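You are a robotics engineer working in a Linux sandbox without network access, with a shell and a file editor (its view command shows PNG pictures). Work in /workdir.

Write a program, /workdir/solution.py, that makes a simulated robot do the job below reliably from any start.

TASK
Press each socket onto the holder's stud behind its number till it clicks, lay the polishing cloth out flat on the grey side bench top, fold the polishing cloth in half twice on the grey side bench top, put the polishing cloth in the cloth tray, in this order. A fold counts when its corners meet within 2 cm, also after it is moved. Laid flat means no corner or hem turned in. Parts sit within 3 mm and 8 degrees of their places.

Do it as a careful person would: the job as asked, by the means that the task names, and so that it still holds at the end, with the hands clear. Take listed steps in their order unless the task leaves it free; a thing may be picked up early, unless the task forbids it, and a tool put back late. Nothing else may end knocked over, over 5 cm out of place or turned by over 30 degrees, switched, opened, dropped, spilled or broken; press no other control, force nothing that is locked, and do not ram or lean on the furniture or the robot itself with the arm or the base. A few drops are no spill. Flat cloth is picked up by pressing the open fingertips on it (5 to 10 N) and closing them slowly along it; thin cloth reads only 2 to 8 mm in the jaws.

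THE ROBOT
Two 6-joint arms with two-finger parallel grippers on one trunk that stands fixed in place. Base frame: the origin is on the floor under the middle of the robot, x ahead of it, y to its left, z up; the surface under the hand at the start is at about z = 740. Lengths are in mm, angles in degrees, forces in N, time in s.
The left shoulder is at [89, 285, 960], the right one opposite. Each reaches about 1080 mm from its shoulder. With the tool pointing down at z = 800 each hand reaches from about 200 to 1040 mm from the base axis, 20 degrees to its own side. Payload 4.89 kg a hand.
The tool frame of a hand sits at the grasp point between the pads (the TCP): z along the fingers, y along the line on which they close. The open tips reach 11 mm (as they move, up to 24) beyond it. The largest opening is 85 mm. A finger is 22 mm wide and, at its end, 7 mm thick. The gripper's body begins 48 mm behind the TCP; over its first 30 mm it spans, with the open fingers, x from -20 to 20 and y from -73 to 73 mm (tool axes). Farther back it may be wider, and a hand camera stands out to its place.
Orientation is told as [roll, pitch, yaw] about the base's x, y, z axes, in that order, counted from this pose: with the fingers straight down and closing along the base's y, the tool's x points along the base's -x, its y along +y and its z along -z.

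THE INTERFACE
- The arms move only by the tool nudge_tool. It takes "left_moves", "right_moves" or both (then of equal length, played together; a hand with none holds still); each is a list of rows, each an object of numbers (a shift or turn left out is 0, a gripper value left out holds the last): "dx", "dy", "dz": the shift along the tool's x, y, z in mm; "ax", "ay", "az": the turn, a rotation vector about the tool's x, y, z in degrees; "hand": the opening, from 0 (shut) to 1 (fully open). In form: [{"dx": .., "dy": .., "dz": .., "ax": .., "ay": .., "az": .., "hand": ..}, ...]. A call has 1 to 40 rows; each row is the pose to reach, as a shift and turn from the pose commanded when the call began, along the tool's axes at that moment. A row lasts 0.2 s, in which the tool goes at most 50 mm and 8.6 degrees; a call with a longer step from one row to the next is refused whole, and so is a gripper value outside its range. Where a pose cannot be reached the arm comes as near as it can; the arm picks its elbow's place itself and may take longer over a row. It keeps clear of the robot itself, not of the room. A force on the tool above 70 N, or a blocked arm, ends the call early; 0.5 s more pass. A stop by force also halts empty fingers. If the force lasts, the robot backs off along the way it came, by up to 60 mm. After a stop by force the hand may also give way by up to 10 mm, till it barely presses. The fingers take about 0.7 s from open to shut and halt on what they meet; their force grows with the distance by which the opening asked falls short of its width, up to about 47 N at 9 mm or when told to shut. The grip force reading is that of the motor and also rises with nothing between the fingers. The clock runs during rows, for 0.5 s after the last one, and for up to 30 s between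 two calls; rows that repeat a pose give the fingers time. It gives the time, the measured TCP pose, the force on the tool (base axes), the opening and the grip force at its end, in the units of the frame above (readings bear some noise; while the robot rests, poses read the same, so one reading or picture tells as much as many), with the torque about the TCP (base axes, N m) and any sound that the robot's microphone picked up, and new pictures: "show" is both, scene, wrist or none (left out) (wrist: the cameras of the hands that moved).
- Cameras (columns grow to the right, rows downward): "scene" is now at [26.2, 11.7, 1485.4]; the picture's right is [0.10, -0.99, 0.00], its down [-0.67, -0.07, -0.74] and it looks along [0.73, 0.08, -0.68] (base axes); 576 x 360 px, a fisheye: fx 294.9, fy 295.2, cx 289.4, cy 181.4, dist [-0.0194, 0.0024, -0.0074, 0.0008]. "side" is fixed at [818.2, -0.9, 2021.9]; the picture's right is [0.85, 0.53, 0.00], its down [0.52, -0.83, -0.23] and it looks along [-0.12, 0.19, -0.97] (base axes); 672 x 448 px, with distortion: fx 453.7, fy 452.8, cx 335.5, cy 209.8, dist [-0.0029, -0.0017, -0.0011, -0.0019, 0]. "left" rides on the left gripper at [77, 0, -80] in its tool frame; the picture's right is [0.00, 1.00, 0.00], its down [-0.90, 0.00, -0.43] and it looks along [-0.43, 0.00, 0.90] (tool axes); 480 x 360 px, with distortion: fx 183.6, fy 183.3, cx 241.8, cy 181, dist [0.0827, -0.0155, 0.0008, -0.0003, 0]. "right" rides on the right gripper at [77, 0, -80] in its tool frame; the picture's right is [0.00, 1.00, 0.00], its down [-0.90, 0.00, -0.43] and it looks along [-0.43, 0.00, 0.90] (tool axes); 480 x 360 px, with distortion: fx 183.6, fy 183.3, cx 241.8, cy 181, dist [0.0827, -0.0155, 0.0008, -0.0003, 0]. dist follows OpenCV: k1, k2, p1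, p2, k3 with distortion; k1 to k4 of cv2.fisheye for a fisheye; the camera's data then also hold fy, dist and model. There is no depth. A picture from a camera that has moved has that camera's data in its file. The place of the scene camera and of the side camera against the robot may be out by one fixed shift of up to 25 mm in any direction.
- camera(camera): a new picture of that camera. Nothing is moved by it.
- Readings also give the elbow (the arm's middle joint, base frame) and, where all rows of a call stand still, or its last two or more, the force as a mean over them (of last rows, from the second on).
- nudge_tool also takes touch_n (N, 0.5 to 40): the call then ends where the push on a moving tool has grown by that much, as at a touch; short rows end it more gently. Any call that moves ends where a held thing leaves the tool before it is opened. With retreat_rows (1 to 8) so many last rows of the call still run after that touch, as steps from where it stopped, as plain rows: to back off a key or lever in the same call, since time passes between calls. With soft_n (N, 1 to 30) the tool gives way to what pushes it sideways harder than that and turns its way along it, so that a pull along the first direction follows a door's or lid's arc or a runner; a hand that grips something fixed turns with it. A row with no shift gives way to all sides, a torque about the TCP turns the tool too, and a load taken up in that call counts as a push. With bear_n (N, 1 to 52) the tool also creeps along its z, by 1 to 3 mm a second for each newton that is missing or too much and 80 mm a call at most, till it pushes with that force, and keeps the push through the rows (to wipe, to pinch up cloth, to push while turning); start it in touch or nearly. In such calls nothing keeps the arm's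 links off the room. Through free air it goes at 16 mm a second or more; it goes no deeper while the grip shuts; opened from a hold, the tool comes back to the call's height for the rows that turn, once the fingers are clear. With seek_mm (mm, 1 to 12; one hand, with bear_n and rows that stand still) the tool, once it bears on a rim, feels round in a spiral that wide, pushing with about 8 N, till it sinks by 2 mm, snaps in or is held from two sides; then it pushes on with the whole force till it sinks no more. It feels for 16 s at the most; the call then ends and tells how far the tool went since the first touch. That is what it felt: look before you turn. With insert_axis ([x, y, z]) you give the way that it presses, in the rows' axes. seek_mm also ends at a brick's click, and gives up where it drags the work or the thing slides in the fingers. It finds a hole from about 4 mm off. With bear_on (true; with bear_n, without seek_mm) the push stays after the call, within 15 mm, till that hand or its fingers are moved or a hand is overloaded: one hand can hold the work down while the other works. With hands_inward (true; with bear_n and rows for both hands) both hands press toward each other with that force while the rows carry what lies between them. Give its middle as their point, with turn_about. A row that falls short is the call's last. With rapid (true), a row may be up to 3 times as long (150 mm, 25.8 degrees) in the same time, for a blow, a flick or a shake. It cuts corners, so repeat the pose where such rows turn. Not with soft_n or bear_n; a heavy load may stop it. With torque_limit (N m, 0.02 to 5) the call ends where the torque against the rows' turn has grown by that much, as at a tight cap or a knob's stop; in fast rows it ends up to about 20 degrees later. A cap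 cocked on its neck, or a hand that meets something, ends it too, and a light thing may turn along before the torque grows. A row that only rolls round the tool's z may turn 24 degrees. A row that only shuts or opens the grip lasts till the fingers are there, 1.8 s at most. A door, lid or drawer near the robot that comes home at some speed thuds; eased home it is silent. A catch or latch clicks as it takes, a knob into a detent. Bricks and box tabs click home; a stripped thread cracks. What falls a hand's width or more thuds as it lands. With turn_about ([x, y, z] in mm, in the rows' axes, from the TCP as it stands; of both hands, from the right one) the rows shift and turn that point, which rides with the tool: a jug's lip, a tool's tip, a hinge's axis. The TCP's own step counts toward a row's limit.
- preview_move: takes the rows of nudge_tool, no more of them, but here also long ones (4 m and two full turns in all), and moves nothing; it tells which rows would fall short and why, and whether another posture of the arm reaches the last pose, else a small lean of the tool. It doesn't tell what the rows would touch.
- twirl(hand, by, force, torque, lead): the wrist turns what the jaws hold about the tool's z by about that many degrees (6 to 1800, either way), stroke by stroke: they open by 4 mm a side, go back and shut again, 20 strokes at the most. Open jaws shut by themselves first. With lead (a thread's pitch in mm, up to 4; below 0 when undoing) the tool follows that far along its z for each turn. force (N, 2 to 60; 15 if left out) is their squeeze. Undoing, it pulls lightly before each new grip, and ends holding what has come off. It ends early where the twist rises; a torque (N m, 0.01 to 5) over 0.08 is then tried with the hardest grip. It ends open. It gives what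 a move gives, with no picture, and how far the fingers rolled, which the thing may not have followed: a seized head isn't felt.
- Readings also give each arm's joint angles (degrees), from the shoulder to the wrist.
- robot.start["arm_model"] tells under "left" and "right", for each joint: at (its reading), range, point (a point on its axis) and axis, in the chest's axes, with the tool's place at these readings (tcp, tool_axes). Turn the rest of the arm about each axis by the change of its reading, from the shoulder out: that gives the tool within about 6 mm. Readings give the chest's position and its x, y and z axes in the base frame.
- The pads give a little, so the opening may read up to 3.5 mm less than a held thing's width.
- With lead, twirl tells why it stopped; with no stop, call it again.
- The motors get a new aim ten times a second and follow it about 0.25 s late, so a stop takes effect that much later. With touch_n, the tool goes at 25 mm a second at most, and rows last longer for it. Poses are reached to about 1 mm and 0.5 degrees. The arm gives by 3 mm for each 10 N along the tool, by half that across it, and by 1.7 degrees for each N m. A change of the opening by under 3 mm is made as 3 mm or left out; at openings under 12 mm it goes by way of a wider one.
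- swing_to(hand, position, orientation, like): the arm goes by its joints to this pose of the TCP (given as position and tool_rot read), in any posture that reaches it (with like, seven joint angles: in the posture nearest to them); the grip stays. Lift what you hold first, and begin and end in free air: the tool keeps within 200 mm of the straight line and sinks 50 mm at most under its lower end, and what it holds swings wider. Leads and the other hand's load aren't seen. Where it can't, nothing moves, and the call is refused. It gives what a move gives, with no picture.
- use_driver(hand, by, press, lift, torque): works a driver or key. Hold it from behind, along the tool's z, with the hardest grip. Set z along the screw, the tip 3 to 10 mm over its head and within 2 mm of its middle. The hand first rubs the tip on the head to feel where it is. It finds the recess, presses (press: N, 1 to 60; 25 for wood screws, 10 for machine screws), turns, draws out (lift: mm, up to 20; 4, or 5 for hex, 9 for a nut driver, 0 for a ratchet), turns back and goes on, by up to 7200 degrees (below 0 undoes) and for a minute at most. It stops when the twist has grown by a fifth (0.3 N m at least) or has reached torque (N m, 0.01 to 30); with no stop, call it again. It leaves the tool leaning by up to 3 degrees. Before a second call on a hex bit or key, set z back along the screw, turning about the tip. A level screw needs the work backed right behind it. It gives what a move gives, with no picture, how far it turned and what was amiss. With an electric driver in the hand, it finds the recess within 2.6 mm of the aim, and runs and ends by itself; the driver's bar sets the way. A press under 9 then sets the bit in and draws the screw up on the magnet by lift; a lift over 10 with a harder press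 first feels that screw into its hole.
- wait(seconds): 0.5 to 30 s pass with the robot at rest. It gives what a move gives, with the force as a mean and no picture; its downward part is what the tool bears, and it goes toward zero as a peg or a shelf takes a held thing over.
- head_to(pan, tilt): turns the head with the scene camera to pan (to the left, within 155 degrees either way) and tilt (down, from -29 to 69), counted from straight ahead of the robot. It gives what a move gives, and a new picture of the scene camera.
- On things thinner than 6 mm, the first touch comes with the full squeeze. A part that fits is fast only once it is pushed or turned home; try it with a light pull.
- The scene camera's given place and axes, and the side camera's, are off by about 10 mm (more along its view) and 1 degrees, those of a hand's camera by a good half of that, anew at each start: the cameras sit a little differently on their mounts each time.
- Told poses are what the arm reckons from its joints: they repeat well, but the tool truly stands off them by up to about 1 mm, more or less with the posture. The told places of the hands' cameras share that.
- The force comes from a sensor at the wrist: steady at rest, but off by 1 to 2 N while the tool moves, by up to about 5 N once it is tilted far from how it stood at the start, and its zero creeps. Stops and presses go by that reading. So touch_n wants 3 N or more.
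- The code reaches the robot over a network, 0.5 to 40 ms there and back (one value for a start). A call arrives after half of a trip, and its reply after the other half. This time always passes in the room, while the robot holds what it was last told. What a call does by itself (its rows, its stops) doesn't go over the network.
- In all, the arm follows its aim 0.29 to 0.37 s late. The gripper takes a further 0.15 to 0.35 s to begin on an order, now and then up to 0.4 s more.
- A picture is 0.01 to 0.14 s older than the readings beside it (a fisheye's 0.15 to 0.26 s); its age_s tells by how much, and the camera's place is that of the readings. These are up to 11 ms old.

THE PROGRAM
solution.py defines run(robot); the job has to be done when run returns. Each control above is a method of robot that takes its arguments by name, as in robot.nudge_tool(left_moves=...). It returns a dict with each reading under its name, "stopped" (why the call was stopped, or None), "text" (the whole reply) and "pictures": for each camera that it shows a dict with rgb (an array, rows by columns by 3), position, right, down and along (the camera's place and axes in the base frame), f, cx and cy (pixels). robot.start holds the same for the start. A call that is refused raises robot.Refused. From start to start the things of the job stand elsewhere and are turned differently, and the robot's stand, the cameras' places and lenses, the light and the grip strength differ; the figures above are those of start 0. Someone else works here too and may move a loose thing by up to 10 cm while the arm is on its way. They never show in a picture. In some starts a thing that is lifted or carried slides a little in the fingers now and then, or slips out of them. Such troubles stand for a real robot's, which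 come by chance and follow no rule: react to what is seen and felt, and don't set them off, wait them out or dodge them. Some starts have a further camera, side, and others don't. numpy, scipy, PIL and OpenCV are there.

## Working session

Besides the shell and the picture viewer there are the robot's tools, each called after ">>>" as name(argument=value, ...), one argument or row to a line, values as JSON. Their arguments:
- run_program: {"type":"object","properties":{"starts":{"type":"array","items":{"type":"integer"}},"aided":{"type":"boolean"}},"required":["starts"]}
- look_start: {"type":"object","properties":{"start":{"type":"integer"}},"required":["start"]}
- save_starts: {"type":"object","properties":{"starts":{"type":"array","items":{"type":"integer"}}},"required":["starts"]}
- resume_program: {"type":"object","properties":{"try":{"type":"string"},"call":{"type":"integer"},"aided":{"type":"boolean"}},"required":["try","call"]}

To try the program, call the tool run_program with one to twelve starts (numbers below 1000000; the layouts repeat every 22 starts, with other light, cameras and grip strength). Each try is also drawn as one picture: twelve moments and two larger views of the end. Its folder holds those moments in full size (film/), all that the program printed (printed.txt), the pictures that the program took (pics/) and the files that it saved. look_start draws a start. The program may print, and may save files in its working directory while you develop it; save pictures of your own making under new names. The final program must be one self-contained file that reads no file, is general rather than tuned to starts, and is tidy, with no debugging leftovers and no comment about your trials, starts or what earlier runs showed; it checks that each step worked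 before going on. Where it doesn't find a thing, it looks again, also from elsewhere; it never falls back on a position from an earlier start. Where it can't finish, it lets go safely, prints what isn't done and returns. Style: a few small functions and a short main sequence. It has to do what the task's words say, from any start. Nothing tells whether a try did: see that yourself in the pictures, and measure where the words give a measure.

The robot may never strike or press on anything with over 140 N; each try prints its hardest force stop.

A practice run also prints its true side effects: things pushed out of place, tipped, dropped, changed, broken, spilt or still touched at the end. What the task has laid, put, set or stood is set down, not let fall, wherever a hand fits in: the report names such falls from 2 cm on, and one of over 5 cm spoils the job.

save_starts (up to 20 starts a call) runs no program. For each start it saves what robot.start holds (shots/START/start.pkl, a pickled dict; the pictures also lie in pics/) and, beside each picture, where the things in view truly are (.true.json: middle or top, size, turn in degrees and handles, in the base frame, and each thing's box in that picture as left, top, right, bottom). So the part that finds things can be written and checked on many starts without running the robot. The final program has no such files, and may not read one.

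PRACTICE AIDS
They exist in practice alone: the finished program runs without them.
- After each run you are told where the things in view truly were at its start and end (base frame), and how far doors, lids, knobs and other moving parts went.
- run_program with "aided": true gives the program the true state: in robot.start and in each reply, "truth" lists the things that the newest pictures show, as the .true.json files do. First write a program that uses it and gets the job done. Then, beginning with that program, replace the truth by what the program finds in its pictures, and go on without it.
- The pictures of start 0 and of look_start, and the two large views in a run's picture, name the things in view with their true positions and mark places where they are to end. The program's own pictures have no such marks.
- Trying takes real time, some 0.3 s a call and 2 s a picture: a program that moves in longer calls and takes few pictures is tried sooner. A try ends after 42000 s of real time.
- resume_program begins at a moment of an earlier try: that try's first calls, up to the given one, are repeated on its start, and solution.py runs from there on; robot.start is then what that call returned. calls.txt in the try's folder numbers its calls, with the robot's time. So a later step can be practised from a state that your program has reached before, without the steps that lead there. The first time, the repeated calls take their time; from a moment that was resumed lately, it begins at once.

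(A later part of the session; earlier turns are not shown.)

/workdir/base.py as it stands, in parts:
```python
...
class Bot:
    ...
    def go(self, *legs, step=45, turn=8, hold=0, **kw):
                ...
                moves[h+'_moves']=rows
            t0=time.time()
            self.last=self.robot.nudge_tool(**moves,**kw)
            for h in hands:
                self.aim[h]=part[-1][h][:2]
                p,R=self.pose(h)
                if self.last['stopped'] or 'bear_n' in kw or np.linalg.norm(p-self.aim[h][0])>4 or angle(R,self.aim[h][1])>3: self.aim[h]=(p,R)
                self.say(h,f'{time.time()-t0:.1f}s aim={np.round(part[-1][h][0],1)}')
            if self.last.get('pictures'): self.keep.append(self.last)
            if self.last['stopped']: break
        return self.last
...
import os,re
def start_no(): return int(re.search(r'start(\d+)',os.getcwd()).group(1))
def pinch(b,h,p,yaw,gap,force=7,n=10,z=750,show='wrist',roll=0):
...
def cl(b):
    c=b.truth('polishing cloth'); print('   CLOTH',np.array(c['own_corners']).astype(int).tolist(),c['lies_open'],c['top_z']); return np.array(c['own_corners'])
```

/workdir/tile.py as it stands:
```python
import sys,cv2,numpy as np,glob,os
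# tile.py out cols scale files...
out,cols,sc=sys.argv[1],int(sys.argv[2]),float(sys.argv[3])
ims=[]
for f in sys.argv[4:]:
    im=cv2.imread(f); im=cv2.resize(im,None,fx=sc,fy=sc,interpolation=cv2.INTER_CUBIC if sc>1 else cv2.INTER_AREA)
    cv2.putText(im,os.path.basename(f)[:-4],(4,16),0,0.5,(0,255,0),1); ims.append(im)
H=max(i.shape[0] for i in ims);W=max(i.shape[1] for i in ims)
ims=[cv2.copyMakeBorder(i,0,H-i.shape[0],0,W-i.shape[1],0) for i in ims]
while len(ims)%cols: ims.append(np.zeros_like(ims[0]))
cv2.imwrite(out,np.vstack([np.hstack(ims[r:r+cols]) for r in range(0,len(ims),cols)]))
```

```bash
cd /workdir; for d in $(ls -d runs/* | tail -6); do echo $d; cut -c1-150 $d/printed.txt | sed 's/ r=\[[^]]*\]//; s/stop=None//; s/aim=.*//' | tail -n +3; done
```

```text
runs/006_start114
t=6.1 l p=[750.5, 92.8, 763.5] F=[0.2, 0.0, 5.3] gap=71.0 gf=1.9  4.0s 
t=10.3 l p=[751.0, 92.8, 772.8] F=[0.7, -1.0, 8.6] gap=6.6 gf=29.4  21.8s 
t=11.7 l p=[749.4, 93.9, 844.8] F=[0.3, 0.0, -0.2] gap=6.2 gf=26.5  7.8s 
   CLOTH [[765, 96, 812], [741, 47, 741], [692, -96, 741], [776, -70, 743]] 0.17 860.0
t=15.7 l p=[650.0, 69.2, 1220.1] F=[0.8, 0.2, -0.3] gap=6.2 gf=26.4  20.2s 
t=15.7 r p=[649.9, -211.7, 950.4] F=[0.3, 1.9, -2.9] gap=85.0 gf=0.1  20.2s 
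   CLOTH [[667, 71, 1187], [620, 54, 1072], [641, 39, 912], [717, 22, 1042]] 0.09 1236.0
t=18.5 l p=[650.0, 69.3, 1220.2] F=[0.6, 0.9, 0.0] gap=6.2 gf=26.3  15.7s 
   CLOTH [[660, 55, 1187], [619, 99, 1075], [629, 73, 911], [640, -13, 1040]] 0.09 1236.0
t=22.8 l p=[650.1, 69.4, 1220.8] F=[0.7, 0.1, -0.2] gap=5.9 gf=24.9  20.7s 
   CLOTH [[656, 83, 1186], [649, 21, 1068], [682, 91, 896], [726, 87, 1025]] 0.08 1236.0
t=25.7 l p=[683.5, -62.4, 1178.3] F=[1.3, 0.6, 0.5] gap=5.5 gf=42.7  14.9s 
t=25.7 r p=[585.8, -274.5, 986.2] F=[-0.3, 1.6, -0.7] gap=85.0 gf=0.0  14.9s 
t=31.1 l p=[700.7, 228.8, 775.6] F=[0.5, -0.5, 2.9] gap=5.5 gf=43.1  21.8s 
t=33.0 l p=[700.1, 228.2, 774.8] F=[0.6, -0.3, 0.4] gap=50.3 gf=0.1  9.6s 
t=34.0 l p=[699.5, 228.2, 859.5] F=[1.2, 0.5, -0.3] gap=50.3 gf=0.1  3.6s 
t=36.6 l p=[750.4, 29.6, 1000.0] F=[0.5, 0.3, 0.1] gap=85.0 gf=0.0  2.6s 
   CLOTH [[708, 229, 741], [629, 125, 741], [734, -64, 751], [770, 43, 741]] 0.32 786.0
runs/006_start26
t=6.7 l p=[753.1, 108.5, 761.2] F=[-0.1, 0.9, 5.1] gap=60.4 gf=0.9  4.4s 
t=13.8 l p=[753.5, 108.2, 766.6] F=[0.0, 0.8, 8.0] gap=4.0 gf=49.9  27.3s 
t=15.5 l p=[753.1, 108.3, 845.7] F=[0.2, 0.2, -0.6] gap=2.8 gf=49.6  8.0s 
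   CLOTH [[746, 160, 820], [736, 26, 741], [691, -115, 741], [746, -93, 743]] 0.18 864.0
t=19.6 l p=[650.0, 68.1, 1220.1] F=[0.4, 0.5, 0.4] gap=2.4 gf=49.6  18.1s 
t=19.6 r p=[650.4, -211.8, 950.3] F=[1.1, -0.6, -0.3] gap=85.2 gf=0.0  18.1s 
   CLOTH [[704, 76, 1195], [645, 106, 1019], [611, 110, 867], [643, 25, 1008]] 0.1 1236.0
t=22.5 l p=[650.1, 68.2, 1220.4] F=[-0.2, 0.5, -0.2] gap=2.4 gf=50.1  11.7s 
   CLOTH [[685, 25, 1196], [676, 77, 1014], [660, 123, 865], [621, 47, 1007]] 0.1 1234.0
t=26.9 l p=[650.3, 68.1, 1220.2] F=[0.1, 0.7, -0.6] gap=2.4 gf=50.1  17.7s 
   CLOTH [[669, 119, 1196], [631, 89, 1015], [599, 66, 864], [683, 37, 1005]] 0.11 1233.0
t=29.6 l p=[683.6, -60.4, 1179.3] F=[0.0, -0.1, -1.0] gap=2.4 gf=49.6  8.6s 
t=29.6 r p=[585.5, -275.5, 986.2] F=[0.0, -0.6, 0.7] gap=85.2 gf=0.0  8.6s 
t=35.1 l p=[698.1, 227.8, 774.0] F=[-0.4, 0.1, -0.1] gap=2.4 gf=50.1  19.4s 
t=37.2 l p=[698.0, 227.6, 774.1] F=[0.2, 0.0, 0.9] gap=50.4 gf=0.1  5.0s 
t=38.3 l p=[698.2, 227.9, 858.8] F=[0.0, 0.9, -0.2] gap=50.4 gf=0.0  0.6s 
t=40.2 l p=[748.6, 27.3, 998.2] F=[0.3, 0.2, -0.2] gap=85.2 gf=0.0  2.1s 
   CLOTH [[742, 259, 751], [741, 34, 744], [666, -51, 745], [682, -13, 756]] 0.28 782.0
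runs/006_start4
t=5.6 l p=[750.7, 98.3, 765.2] F=[1.1, 1.0, 2.0] gap=60.5 gf=0.8  4.0s 
t=14.8 l p=[751.3, 97.4, 769.1] F=[1.4, -0.9, 8.3] gap=9.0 gf=15.2  38.6s 
t=16.5 l p=[750.4, 98.1, 846.0] F=[0.1, -0.1, -0.6] gap=7.4 gf=11.5  7.0s 
   CLOTH [[762, 120, 799], [746, 35, 741], [689, -108, 741], [765, -89, 743]] 0.18 859.0
t=20.5 l p=[649.1, 70.3, 1219.8] F=[0.4, 0.0, -0.7] gap=7.4 gf=11.3  15.9s 
t=20.5 r p=[650.2, -211.8, 951.0] F=[-3.9, -2.6, -0.1] gap=85.0 gf=0.1  15.9s 
   CLOTH [[655, 90, 1168], [620, 79, 1013], [668, 46, 836], [635, 120, 1001]] 0.08 1231.0
t=23.4 l p=[649.6, 69.9, 1219.7] F=[0.3, 0.2, -0.3] gap=7.0 gf=10.0  10.2s 
   CLOTH [[668, 77, 1166], [641, 101, 1011], [640, 46, 834], [677, 106, 1000]] 0.08 1231.0
t=27.7 l p=[649.5, 69.9, 1219.5] F=[-0.2, 0.0, 0.0] gap=5.9 gf=4.8  15.1s 
   CLOTH [[631, 81, 1164], [624, 49, 1008], [673, 69, 831], [605, 80, 995]] 0.08 1231.0
t=30.7 l p=[684.1, -65.4, 1176.3] F=[0.1, 0.7, -0.6] gap=5.9 gf=4.8  8.7s 
t=30.7 r p=[579.1, -281.5, 990.1] F=[-0.2, -0.2, -0.2] gap=85.0 gf=0.1  8.7s 
t=36.2 l p=[699.3, 228.3, 777.5] F=[-0.1, -1.9, 3.8] gap=6.6 gf=7.6  15.8s 
t=38.9 l p=[699.3, 228.8, 777.8] F=[0.2, 0.2, -0.2] gap=50.3 gf=0.1  14.2s 
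t=40.0 l p=[698.8, 227.9, 860.6] F=[0.9, 0.3, 0.0] gap=50.3 gf=0.1  3.0s 
t=42.0 l p=[749.0, 28.4, 1000.5] F=[0.6, 0.6, 0.2] gap=85.0 gf=0.1  2.1s 
   CLOTH [[680, 226, 741], [670, 87, 741], [712, -53, 743], [710, 111, 741]] 0.27 785.0
runs/006_start48
t=5.8 l p=[752.9, 107.0, 769.2] F=[-0.4, 0.2, 4.5] gap=45.6 gf=0.4  4.8s 
t=11.1 l p=[752.4, 106.1, 769.6] F=[0.3, 0.1, 8.5] gap=1.6 gf=48.7  17.9s 
t=12.7 l p=[752.4, 106.1, 846.4] F=[0.2, -0.5, -1.1] gap=1.6 gf=48.5  6.5s 
   CLOTH [[755, 134, 811], [747, 22, 741], [690, -107, 741], [761, -90, 745]] 0.2 834.0
t=16.8 l p=[651.4, 68.5, 1216.7] F=[0.0, -0.2, -0.4] gap=1.6 gf=49.0  10.7s 
t=16.8 r p=[650.2, -211.3, 950.1] F=[-0.8, 0.1, -1.3] gap=85.2 gf=0.0  10.7s 
   CLOTH [[650, 93, 1176], [622, 110, 925], [575, 61, 799], [651, 113, 933]] 0.11 1204.0
t=19.6 l p=[651.5, 68.3, 1216.3] F=[-0.1, -0.1, -0.4] gap=1.6 gf=48.9  7.3s 
   CLOTH [[673, 84, 1173], [677, 102, 925], [619, 134, 799], [684, 70, 930]] 0.11 1203.0
t=23.9 l p=[651.3, 68.4, 1216.2] F=[0.1, -0.2, 0.0] gap=1.6 gf=49.2  10.7s 
   CLOTH [[625, 80, 1177], [606, 68, 923], [621, 1, 799], [612, 95, 932]] 0.11 1202.0
t=26.8 l p=[683.7, -66.5, 1175.3] F=[0.0, -0.2, 0.1] gap=1.6 gf=49.1  7.0s 
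t=26.8 r p=[579.1, -280.7, 989.6] F=[-0.4, 0.4, 0.3] gap=85.2 gf=0.0  7.0s 
t=32.0 l p=[702.0, 229.8, 776.4] F=[-0.1, -0.8, 1.2] gap=1.6 gf=48.9  13.3s 
t=34.1 l p=[701.9, 229.7, 776.5] F=[0.1, -0.3, 0.2] gap=50.0 gf=0.0  7.0s 
t=35.1 l p=[701.4, 229.6, 861.1] F=[-0.3, -0.6, 0.0] gap=50.0 gf=0.0  2.6s 
t=37.0 l p=[750.6, 27.8, 1000.3] F=[-0.1, 0.3, 0.2] gap=84.8 gf=0.2  2.2s 
   CLOTH [[701, 243, 752], [675, -12, 741], [600, -106, 741], [765, 29, 741]] 0.38 781.0
runs/006_start70
t=6.4 l p=[756.0, 123.5, 766.3] F=[-0.3, -0.6, 4.7] gap=60.5 gf=1.4  4.4s 
t=11.1 l p=[755.9, 122.3, 768.5] F=[-0.1, -1.5, 6.9] gap=0.0 gf=36.7  12.5s 
t=12.8 l p=[755.8, 124.3, 846.0] F=[-0.1, -0.1, -0.7] gap=0.0 gf=36.2  4.1s 
   CLOTH [[750, 176, 741], [739, 38, 741], [693, -103, 741], [758, -80, 744]] 0.22 804.0
runs/006_start92
t=5.9 l p=[755.9, 123.2, 764.2] F=[0.0, -0.1, 0.6] gap=60.5 gf=0.2  4.0s 
t=12.2 l p=[756.4, 121.6, 767.7] F=[0.5, -2.0, 8.3] gap=2.3 gf=40.7  19.8s 
t=13.9 l p=[756.0, 123.9, 846.7] F=[0.1, -0.4, -0.4] gap=2.1 gf=40.7  6.2s 
   CLOTH [[744, 135, 817], [741, 31, 741], [691, -103, 741], [760, -83, 745]] 0.2 843.0
t=18.0 l p=[651.9, 68.5, 1216.7] F=[0.5, 0.5, 0.2] gap=2.1 gf=40.3  11.8s 
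t=18.0 r p=[650.2, -211.9, 950.2] F=[-3.5, -0.9, 1.8] gap=85.1 gf=0.2  11.8s 
   CLOTH [[624, 82, 1189], [666, -1, 917], [659, 79, 786], [655, 107, 956]] 0.12 1213.0
t=20.9 l p=[652.1, 68.4, 1217.0] F=[0.6, -1.3, -0.3] gap=2.1 gf=41.0  8.3s 
   CLOTH [[646, 97, 1187], [597, 21, 918], [663, 70, 785], [681, 95, 955]] 0.12 1214.0
t=25.2 l p=[651.9, 68.4, 1216.7] F=[0.4, -0.4, -0.3] gap=2.1 gf=41.1  14.4s 
   CLOTH [[626, 50, 1190], [718, 42, 917], [647, 78, 785], [619, 82, 955]] 0.12 1213.0
t=27.9 l p=[685.1, -60.3, 1174.6] F=[-0.3, 0.9, -0.3] gap=2.1 gf=41.1  7.9s 
t=27.9 r p=[585.8, -275.2, 986.0] F=[-0.4, 0.2, 0.2] gap=85.1 gf=0.1  7.9s 
t=33.4 l p=[698.8, 229.2, 775.7] F=[-0.2, -0.8, 0.3] gap=2.1 gf=41.0  16.1s 
t=35.3 l p=[698.7, 229.1, 775.7] F=[0.0, -0.6, -0.2] gap=49.9 gf=0.0  5.3s 
t=36.4 l p=[699.2, 229.2, 860.9] F=[0.2, -0.3, 0.0] gap=49.9 gf=0.0  2.0s 
t=38.3 l p=[749.3, 28.6, 1000.2] F=[0.9, -0.5, 0.3] gap=85.1 gf=0.0  2.4s 
   CLOTH [[701, 201, 765], [715, -58, 764], [697, 23, 741], [703, 28, 759]] 0.33 794.0
```

```bash
cd /workdir; F=""; for s in 48 92 26; do P=runs/006_start$s/pics; F="$F $(ls $P/*right.png | tail -n 3) $(ls $P/*left.png | tail -n 1)"; done; python3 tile.py pics/a.png 4 0.9 $F
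```

```text
(no output)
```

View /workdir/pics/a.png

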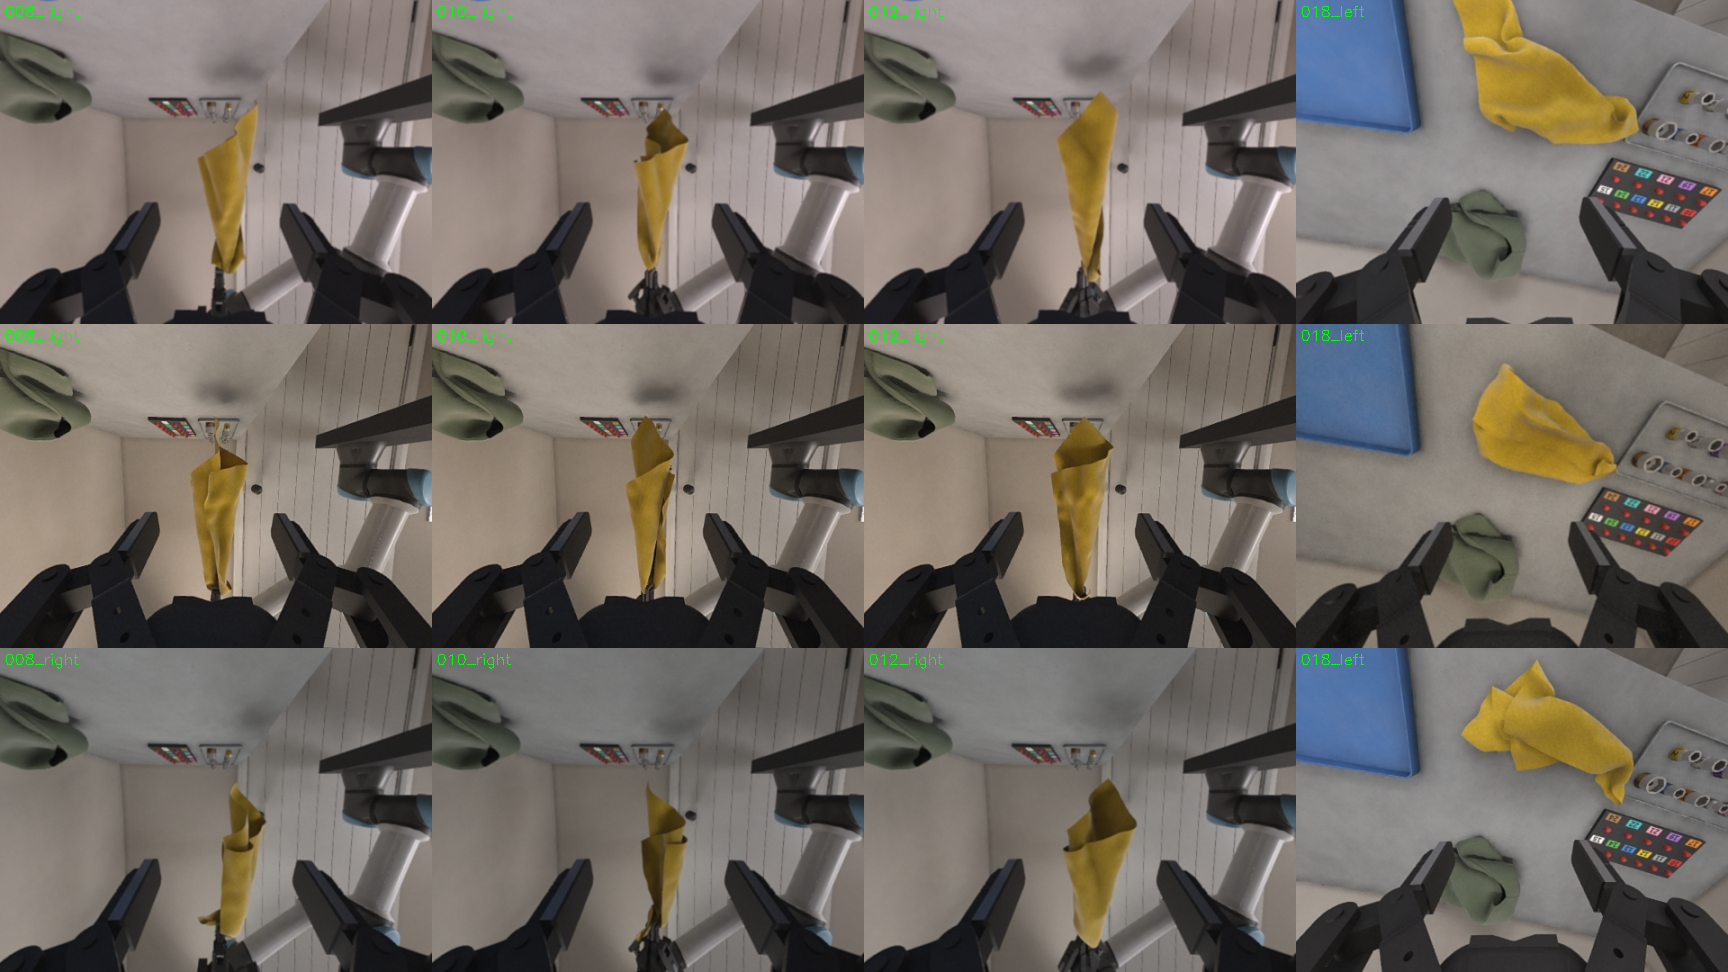

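```bash
mkdir -p /workdir/src; cd /workdir; cat > src/a_motion.py <<'E'
"""Presses the sockets onto their studs, then spreads, folds and stows the polishing cloth.

Lengths are in mm, angles in degrees, places in the robot's base frame.
"""
import itertools
import math

import cv2
import numpy as np
from scipy import ndimage, optimize
from scipy.spatial.transform import Rotation

HANDS = ("left", "right")
OPEN = 85.0


class Trouble(Exception):
    """A step cannot be finished."""


# ---------------------------------------------------------------- geometry

def unit(v):
    return np.asarray(v, float) / np.linalg.norm(v)


def heading(degrees):
    return np.array([math.cos(math.radians(degrees)), math.sin(math.radians(degrees))])


def bearing(v):
    return math.degrees(math.atan2(v[1], v[0]))


def wrap(degrees, period=360.0):
    return (degrees + period / 2) % period - period / 2


def across(v):
    return np.array([-v[1], v[0]])


def at(xy, z):
    return np.array([xy[0], xy[1], z], float)


def turn(axis, degrees):
    return Rotation.from_rotvec(unit(axis) * degrees, degrees=True).as_matrix()


def tool(yaw=0.0, pitch=0.0, roll=0.0):
    """Axes of a hand; without pitch and roll the fingers point straight down."""
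    return Rotation.from_euler("xyz", [roll, pitch, yaw], degrees=True).as_matrix() @ np.diag([-1.0, 1.0, -1.0])


def between(a, b):
    """Rotation vector that turns axes a into axes b, told in a."""
    return Rotation.from_matrix(a.T @ b).as_rotvec(degrees=True)


def tip_reach(gap):
    """How far the fingertips stand beyond the grasp point at this opening."""
    return float(np.interp(gap, [15, 30, 45, 60, 85], [23.7, 23.0, 21.3, 18.3, 10.5]))


# ---------------------------------------------------------------- motion

class Arms:
    """Moves the hands to poses in the base frame and keeps the newest readings."""

    def __init__(self, robot):
        self.robot = robot
        self.reading = robot.start
        self.aim = {hand: self.pose(hand) for hand in HANDS}

    def pose(self, hand):
        roll, pitch, yaw = self.reading[hand + "_tool_rot"]
        return np.array(self.reading[hand + "_position"], float), tool(yaw, pitch, roll)

    def gap(self, hand):
        return self.reading[hand + "_finger_gap"]

    def force(self, hand):
        return np.array(self.reading[hand + "_contact_force"], float)

    def move(self, hand, place=None, axes=None, gap=None, **options):
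        return self.go([{hand: (place, axes, gap)}], **options)

    def go(self, legs, step=45.0, hold=0, **options):
        """Plays legs of {hand: (place, axes, gap)}, where None keeps what was. True if all arrived."""
        track = self._track(legs, step)
        track += track[-1:] * hold
        for first in range(0, len(track), 40):
            part = track[first:first + 40]
            moves = {hand + "_moves": [self._row(hand, *poses[hand]) for poses in part] for hand in part[0]}
            self.reading = self.robot.nudge_tool(**moves, **options)
            arrived = not self.reading["stopped"]
            for hand, (place, axes, _) in part[-1].items():
                here = self.pose(hand)
                short = np.linalg.norm(here[0] - place) > 6 or np.linalg.norm(between(here[1], axes)) > 4
                self.aim[hand] = here if short or self.reading["stopped"] or "bear_n" in options else (place, axes)
                arrived = arrived and (not short or "bear_n" in options)
            if not arrived:
                return False
        return True

    def _track(self, legs, step):
        now = {hand: self.aim[hand] for hand in HANDS if any(hand in leg for leg in legs)}
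        track = []
        for leg in legs:
            moves = {}
            for hand, (start, axes) in now.items():
                place, end_axes, gap = leg.get(hand, (None, None, None))
                moves[hand] = (np.zeros(3) if place is None else np.asarray(place, float) - start,
                               np.zeros(3) if end_axes is None else between(axes, end_axes), gap)
            rows = max(1, *(math.ceil(max(np.linalg.norm(shift) / step, np.linalg.norm(spin) / 8))
                            for shift, spin, _ in moves.values()))
            for share in np.arange(1, rows + 1) / rows:
                track.append({hand: (now[hand][0] + share * shift,
                                     now[hand][1] @ Rotation.from_rotvec(share * spin, degrees=True).as_matrix(), gap)
                              for hand, (shift, spin, gap) in moves.items()})
            now = {hand: poses[:2] for hand, poses in track[-1].items()}
        return track

    def _row(self, hand, place, axes, gap):
        start, start_axes = self.aim[hand]
        numbers = [*start_axes.T @ (place - start), *between(start_axes, axes)]
        row = dict(zip(("dx", "dy", "dz", "ax", "ay", "az"), map(float, numbers)))
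        if gap is not None:
            row["hand"] = float(np.clip(gap / OPEN, 0, 1))
        return row

E
cat > src/b_view.py <<'E'

# ---------------------------------------------------------------- pictures

class View:
    """A picture with its camera; mount is a correction (shift, turn) in the camera's own axes."""

    def __init__(self, picture, mount=np.zeros(6)):
        self.picture = picture
        self.rgb = np.asarray(picture["rgb"], np.float32)
        self.remount(mount)

    def remount(self, mount):
        told = np.column_stack([self.picture[name] for name in ("right", "down", "along")])
        self.place = np.asarray(self.picture["position"], float) + told @ mount[:3]
        self.axes = told @ Rotation.from_rotvec(mount[3:], degrees=True).as_matrix()
        return self

    def project(self, points):
        """Pixels of points in the base frame; what the lens cannot show goes off the picture."""
        x, y, z = np.moveaxis((np.asarray(points, float) - self.place) @ self.axes, -1, 0)
        hidden = z < 0.45 * np.hypot(x, y) + 1e-6
        z = np.where(hidden, 1e6, z)
        x, y = x / z, y / z
        r2 = x * x + y * y
        k = self.picture["dist"]
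        if self.picture["model"] == "fisheye":
            r = np.sqrt(r2) + 1e-9
            angle = np.arctan(r)
            scale = angle * np.polyval([k[3], k[2], k[1], k[0], 1], angle ** 2) / r
            x, y = x * scale, y * scale
        else:
            hidden = hidden | (r2 > 3.2)
            scale = np.polyval([k[4], k[1], k[0], 1], r2)
            x, y = (x * scale + 2 * k[2] * x * y + k[3] * (r2 + 2 * x * x),
                    y * scale + 2 * k[3] * x * y + k[2] * (r2 + 2 * y * y))
        pixels = np.stack([self.picture["f"] * x + self.picture["cx"], self.picture["fy"] * y + self.picture["cy"]], -1)
        pixels[hidden] = -100
        return pixels

    def sample(self, points, layer=None):
        """The picture, or a layer of its size, at these points; NaN off the picture."""
        pixels = self.project(points).astype(np.float32)
        grid = pixels.reshape(pixels.shape[0], -1, 2)
        values = cv2.remap(self.rgb if layer is None else layer, grid, None, cv2.INTER_LINEAR,
                           borderMode=cv2.BORDER_CONSTANT, borderValue=(np.nan,) * 3)
        return values.reshape(pixels.shape[:-1] + values.shape[2:])


class Chart:
    """A level grid of points: rows run along x, columns along y."""

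    def __init__(self, middle, half, z, cell):
        self.cell = cell
        self.origin = np.asarray(middle[:2], float) - half
        xs, ys = (self.origin[i] + np.arange(0, 2 * np.broadcast_to(half, 2)[i], cell) for i in range(2))
        self.points = np.stack(np.broadcast_arrays(xs[:, None], ys[None, :], float(z)), -1)

    def xy(self, pixels):
        """Places of (column, row) pixels."""
        return self.origin + np.asarray(pixels, float)[..., ::-1] * self.cell

    def pixels(self, xy):
        return ((np.asarray(xy, float)[..., :2] - self.origin) / self.cell)[..., ::-1]

E
cat > dev.py <<'E'
import os,re,time,pickle,glob,json,sys,traceback
import numpy as np, cv2
def load(ns,parts='*'):
    for f in sorted(glob.glob('/workdir/src/*.py')):
        exec(compile(open(f).read(),f,'exec'),ns)
def start_no(): return int(re.search(r'start(\d+)',os.getcwd()).group(1))
LOG=None
def log(*a):
    global LOG
    if LOG is None: LOG=open('log.txt','a',buffering=1)
    print(*[np.round(x,1).tolist() if isinstance(x,(np.ndarray,float)) else x for x in a],file=LOG)
KNOWN=re.compile(r"^(time|(left|right)_(position|tool_rot|contact_force|moment|finger_gap|grasp_force|joint angles|elbow)|chest|head pan|(left|right) joints allow|taken)")
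class Spy:
    def __init__(s,robot): s.r=robot; s.start=robot.start; s.Refused=robot.Refused; s.n=0; s.truth=robot.start.get('truth'); s.pics=[]
    def __getattr__(s,name):
        def call(**kw):
            t=time.time(); r=getattr(s.r,name)(**kw); s.n+=1
            who=[f.name for f in traceback.extract_stack()[:-1] if '/src/' in f.filename and f.name not in('go','move')][-1:]
            line=f"#{s.n} {name[:6]} {''.join(who)} t={r.get('time')} ({time.time()-t:.0f}s)"
            for h in ('left','right'):
                if h+'_moves' in kw:
                    line+=f" {h[0].upper()}{np.round(r[h+'_position'],1).tolist()} r{np.round(r[h+'_tool_rot']).astype(int).tolist()} F{r[h+'_contact_force']} g{r[h+'_finger_gap']}/{r[h+'_grasp_force']:.0f}".replace(', ',',')
            line+=''.join(f' {k}={v}' for k,v in kw.items() if not k.endswith('moves'))
            line+=' '+' | '.join(l[:230] for l in r['text'].split('\n') if l and not KNOWN.match(l))
            log(line)
            if r.get('pictures'):
                s.truth=r.get('truth',s.truth)
                if s.truth:
                    c=[t for t in s.truth if t['name']=='polishing cloth']
                    if c and getattr(s.r,'x',1) and s.__dict__.get('lastc')!=c[0]['own_corners']:
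                        s.lastc=c[0]['own_corners']; log('    CLOTH',np.array(c[0]['own_corners']).astype(int).tolist(),c[0]['lies_open'],c[0]['top_z'])
                for c,p in r['pictures'].items():
                    pickle.dump(dict(p,truth=r.get('truth'),reading={k:v for k,v in r.items() if k not in('pictures','truth','text')}),open(f'p{s.n:03d}_{c}.pkl','wb'))
            return r
        return call
    def thing(s,name): return [t for t in s.truth if t['name']==name][0]
E
cat > t1.py <<'E'
import dev,json,cv2,numpy as np,glob
dev.load(globals())
def pic(f):
    p=json.load(open(f[:-4]+'.json')); p['rgb']=cv2.imread(f)[:,:,::-1]; return p
ims=[]
for s in (4,26,48,70,92,114):
    f=sorted(glob.glob(f'runs/006_start{s}/pics/*left.png'))[-1]
    v=View(pic(f)); ch=Chart([750,30],260,741,2)
    im=v.sample(ch.points); 
    r,g,b=np.moveaxis(np.nan_to_num(im),-1,0)
    y=(np.minimum(r,g*1.3)-b)/(r+g+b+20)
    ims.append(np.vstack([np.nan_to_num(im)[:,:,::-1],np.repeat(np.clip(y*600,0,255)[:,:,None],3,2)]))
cv2.imwrite('pics/a.png',np.hstack(ims))
import pickle
for i in range(0,24,2):
    rgb=pickle.load(open(f'shots/{i}/start.pkl','rb'))['pictures']['right']['rgb']
    hsv=cv2.cvtColor(rgb,cv2.COLOR_RGB2HSV).reshape(-1,3)
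    out=[]
    for lo,hi,s in ((14,32,120),(100,120,90),(33,70,30)):
        m=(hsv[:,0]>=lo)&(hsv[:,0]<=hi)&(hsv[:,1]>s)&(hsv[:,2]>40)
        out.append(np.median(hsv[m],0).astype(int).tolist() if m.any() else None)
    print(i,out,np.median(hsv[hsv[:,2]>120],0))
E
python3 t1.py
```

```text
0 [[19, 177, 171], [110, 99, 122], [46, 101, 96]] [ 12.  46. 134.]
2 [[22, 168, 196], [109, 127, 165], [46, 36, 96]] [120.   9. 146.]
4 [[21, 167, 182], [109, 117, 146], [39, 42, 89]] [ 12.  14. 141.]
6 [[23, 165, 158], [110, 135, 132], [66, 32, 83]] [109.  28. 139.]
8 [[21, 169, 191], [109, 119, 144], [35, 50, 92]] [ 13.  24. 143.]
10 [[22, 165, 182], [109, 119, 155], [43, 39, 95]] [ 15.   6. 142.]
12 [[22, 164, 227], [108, 111, 177], [38, 48, 112]] [ 21.  18. 163.]
14 [[20, 181, 185], [110, 106, 113], [34, 57, 86]] [ 12.  34. 146.]
16 [[22, 170, 195], [109, 117, 149], [39, 43, 97]] [ 13.  13. 141.]
18 [[23, 157, 196], [109, 132, 175], [60, 32, 99]] [109.  21. 154.]
20 [[21, 174, 161], [109, 111, 118], [35, 54, 69]] [ 14.  32. 130.]
22 [[21, 174, 212], [108, 104, 147], [35, 59, 90]] [ 17.  41. 154.][ WARN:0@0.347] global loadsave.cpp:1063 imwrite_ Unsupported depth image for selected encoder is fallbacked to CV_8U.
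```

View /workdir/pics/a.png

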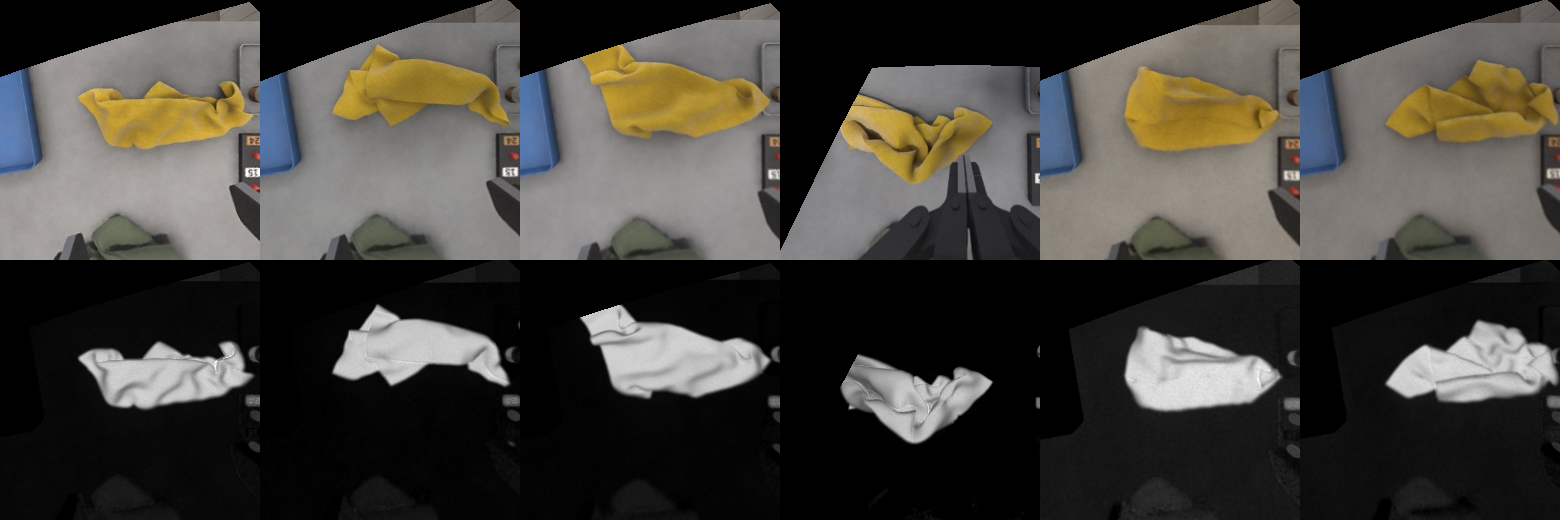

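```bash
cd /workdir; cat > src/f_cloth.py <<'E'

# ---------------------------------------------------------------- seeing the cloth

SIDE = 300.0


def yellowness(rgb):
    r, g, b = np.moveaxis(rgb, -1, 0)
    return (np.minimum(r, 1.3 * g) - b) / (r + g + b + 20)


class Outline:
    """The cloth's outline on the bench, one point a millimetre, anticlockwise."""

    def __init__(self, chart, mask):
        contour = max(cv2.findContours(mask, cv2.RETR_EXTERNAL, cv2.CHAIN_APPROX_NONE)[0], key=cv2.contourArea)
        ring = ndimage.gaussian_filter1d(chart.xy(contour[:, 0]), 1.5, axis=0, mode="wrap")
        if cv2.contourArea(ring.astype(np.float32), True) < 0:
            ring = ring[::-1]
        ring = np.vstack([ring, ring[:1]])
        run = np.concatenate([[0], np.cumsum(np.linalg.norm(np.diff(ring, axis=0), axis=1))])
        self.ring = np.column_stack([np.interp(np.arange(run[-1]), run, ring[:, i]) for i in range(2)])
        self.area = cv2.contourArea(self.ring.astype(np.float32))
        self.middle = self.ring.mean(0)

    def tips(self, reach=22, widest=135):
        """Pointed places of the outline as (index, angle, outward direction)."""
        ahead, back = (np.roll(self.ring, shift, 0) - self.ring for shift in (-reach, reach))
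        start = np.degrees(np.arctan2(ahead[:, 1], ahead[:, 0]))
        angle = (np.degrees(np.arctan2(back[:, 1], back[:, 0])) - start) % 360
        sharpest = ndimage.minimum_filter1d(angle, 2 * reach + 1, mode="wrap")
        return [(i, angle[i], -heading(start[i] + angle[i] / 2)) for i in np.flatnonzero((angle == sharpest) & (angle < widest))]

    def stretch(self, first, last):
        """The outline from one index on to another."""
        return np.roll(self.ring, -first, 0)[:(last - first) % len(self.ring) + 1]


def cloth_outline(view, middle, z):
    chart = Chart(middle, 380, z, 1.0)
    shade = yellowness(view.sample(chart.points))
    mask = cv2.morphologyEx((np.nan_to_num(shade) > 0.17).astype(np.uint8), cv2.MORPH_OPEN, np.ones((3, 3), np.uint8))
    return Outline(chart, mask)


def look_at_cloth(arms, bench):
    middle = bench.spread
    arms.go([{"left": (at(middle + [-8, 0], bench.z + 380), tool(), OPEN),
              "right": (at(middle + [-100, -330], bench.z + 300), tool(30), OPEN)}], hold=1)
    view = View(arms.robot.camera(camera="left")["pictures"]["left"])
    return cloth_outline(view, middle, bench.z + 1)


# ---------------------------------------------------------------- handling the cloth

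def pinch(arms, bench, grips, gap=50.0, lean=3.0, press=8.0):
    """Pinches at {hand: (spot, outward)}, closing along outward with the outer finger a little lower."""
    axes = {}
    for hand, (spot, outward) in grips.items():
        home = -45 if hand == "left" else 45
        yaw = home + wrap(bearing(outward) - 90 - home, 180)
        axes[hand] = turn(at(across(outward), 0), lean) @ tool(yaw)
    def poses(height, opening):
        return {hand: (at(spot, bench.z + height) - axes[hand][:, 2] * tip_reach(gap), axes[hand], opening) for hand, (spot, _) in grips.items()}
    arms.go([poses(110, gap)])
    arms.go([poses(8, gap)], step=30)
    arms.go([{hand: (None, None, gap) for hand in grips}], hold=5, bear_n=press)
    arms.go([{hand: (None, None, opening) for hand in grips} for opening in [*np.linspace(gap, 0, 6)[1:], 0]], bear_n=press)
    arms.go([{hand: (arms.aim[hand][0] + [0, 0, 50], None, 0) for hand in grips}], step=15, hold=1, show="wrist")
    return {hand: arms.gap(hand) > 0.5 for hand in grips}


def hold_out(arms, bench):
    """Lifts the cloth by both hands, lines them up along y and draws it taut. Gives the span."""
    left, right = (arms.aim[hand][0][:2] for hand in HANDS)
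    span = np.linalg.norm(left - right) - 10
    swing = 90 - bearing(left - right)
    start = {hand: arms.aim[hand][1] for hand in HANDS}
    legs = []
    for share in np.linspace(0, 1, 5):
        middle = (left + right) / 2 * (1 - share) + (bench.spread + [-60, 0]) * share
        half = heading(90 - swing * (1 - share)) * span / 2
        z = bench.z + 250 + 120 * share
        legs.append({hand: (at(middle + side * half, z), turn([0, 0, 1], swing * share) @ start[hand], 0) for hand, side in zip(HANDS, (1, -1))})
    arms.go(legs, step=35, hold=1)
    arms.go([{hand: (at(middle + [0, side * 215], z), None, 0) for hand, side in zip(HANDS, (1, -1))}], step=2.5, touch_n=3, show="scene")
    return arms.pose("left")[0][1] - arms.pose("right")[0][1]


def lay_down(arms, bench, span):
    """Draws the hanging cloth over the bench's front edge and lets it go."""
    def poses(x, height, gap=0):
        return {hand: ([bench.front + x, bench.spread[1] + side * span / 2, bench.z + height + tip_reach(0)], None, gap) for hand, side in zip(HANDS, (1, -1))}
    arms.go([poses(-40, 330), poses(-40, 250)], step=30, hold=2, show="scene")
    arms.go([poses(50, 240), poses(260, 35), poses(320, 5)], step=20, show="both")
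    arms.go([poses(320, 5, 50)], hold=1)
    arms.go([poses(320, 100, 50)], step=30)

E
cat >> dev.py <<'E'
class AidedBench:
    def __init__(s,spy):
        b=np.array(spy.thing('grey side bench top')['top']); s.z=740.; s.front=b[0]-327.5; s.left=b[1]+150; s.right=b[1]-540
        s.spread=np.array([s.front+190,s.left-205])
def aided_tray(ns,arms,spy,bench):
    t=spy.thing('cloth tray inside'); c=np.array(t['top'][:2]); n=ns['heading'](-90+ns['wrap'](t['yaw']+90,90))
    R=ns['tool'](ns['wrap'](ns['bearing'](n)+90,180)); p=c+n*115; at=ns['at']; q=p+[0,bench.right+125-c[1]]
    arms.go([{'right':(at(p,860),R,35)},{'right':(at(p,783),R,35)}])
    arms.move('right',gap=0,show='wrist')
    arms.move('right',at(q,784),step=20)
    arms.move('right',gap=35); arms.move('right',at(q,880))
E
cat > solution.py <<'E'
import sys; sys.path.insert(0,'/workdir')
import dev; dev.load(globals())
from dev import log
def choose(o):
    tips=o.tips(); best=None
    for a,b in itertools.permutations(tips,2):
        s=o.stretch(a[0],b[0]); d=np.linalg.norm(s[-1]-s[0]); dev_=np.abs((s-s[0])@across(unit(s[-1]-s[0]))).max()
        score=min(d,330)-max(0,a[1]-95)-max(0,b[1]-95)
        if 255<d<320 and dev_<22 and o.area>0.42*SIDE**2: score+=150-2*dev_
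        if best is None or score>best[0]: best=(score,a,b,d,dev_)
    log('choose',best[0],best[3],best[4],best[1][1],best[2][1],'area',o.area/900)
    return sorted([(o.ring[t[0]],t[2]) for t in best[1:3]],key=lambda t:-t[0][1])
def run(robot):
    robot=dev.Spy(robot); arms=Arms(robot); bench=dev.AidedBench(robot)
    dev.aided_tray(globals(),arms,robot,bench)
    for k in range(3):
        o=look_at_cloth(arms,bench)
        pair=choose(o); log('pair',pair[0][0],pair[1][0])
        held=pinch(arms,bench,{h:(p-d*19,d) for h,(p,d) in zip(HANDS,pair)})
        log(held)
        if not all(held.values()):
            arms.go([{h:(None,None,OPEN) for h in HANDS}]); continue
        span=hold_out(arms,bench); log('span',span)
        lay_down(arms,bench,span-10)
    o=look_at_cloth(arms,bench); log('area',o.area/900)
E
cat > looks.py <<'E'
import dev,sys,cv2,numpy as np,glob,pickle,re
dev.load(globals())
# looks.py runprefix : rectified high looks of the left camera
rows=[]
for d in sorted(glob.glob(f'runs/{sys.argv[1]}*')):
    ims=[]
    for f in sorted(glob.glob(d+'/p*_left.pkl')):
        p=pickle.load(open(f,'rb'))
        if p['position'][2]<1150 or 'time' in p['reading']: continue
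        v=View(p); ch=Chart(v.place[:2]+[85,0],250,741,float(sys.argv[2]) if len(sys.argv)>2 else 1.6)
        im=np.nan_to_num(v.sample(ch.points))[:,:,::-1].clip(0,255).astype(np.uint8).copy()
        for t in p['truth'] or []:
            if t['name']=='polishing cloth':
                for i,c in enumerate(t['own_corners']):
                    q=ch.pixels(c).astype(int); cv2.circle(im,tuple(map(int,q)),2,(0,0,255),-1); cv2.putText(im,str(i),(int(q[0])+3,int(q[1])),0,0.4,(255,0,0),1)
        cv2.putText(im,d[5:]+' '+f.split('/')[-1][1:4],(3,12),0,0.4,(0,255,0),1); ims.append(im)
    if ims: rows.append(ims)
n=max(map(len,rows)); z=np.zeros_like(rows[0][0])
if n<=3 and len(rows)>3:
    rows=[r+[z]*(n-len(r)) for r in rows]; k=6//n; rows=[sum(rows[i:i+k],[]) for i in range(0,len(rows),k)]; n*=k
cv2.imwrite('pics/a.png',np.vstack([np.hstack(r+[z]*(n-len(r))) for r in rows]))
E
```

```text
(no output)
```

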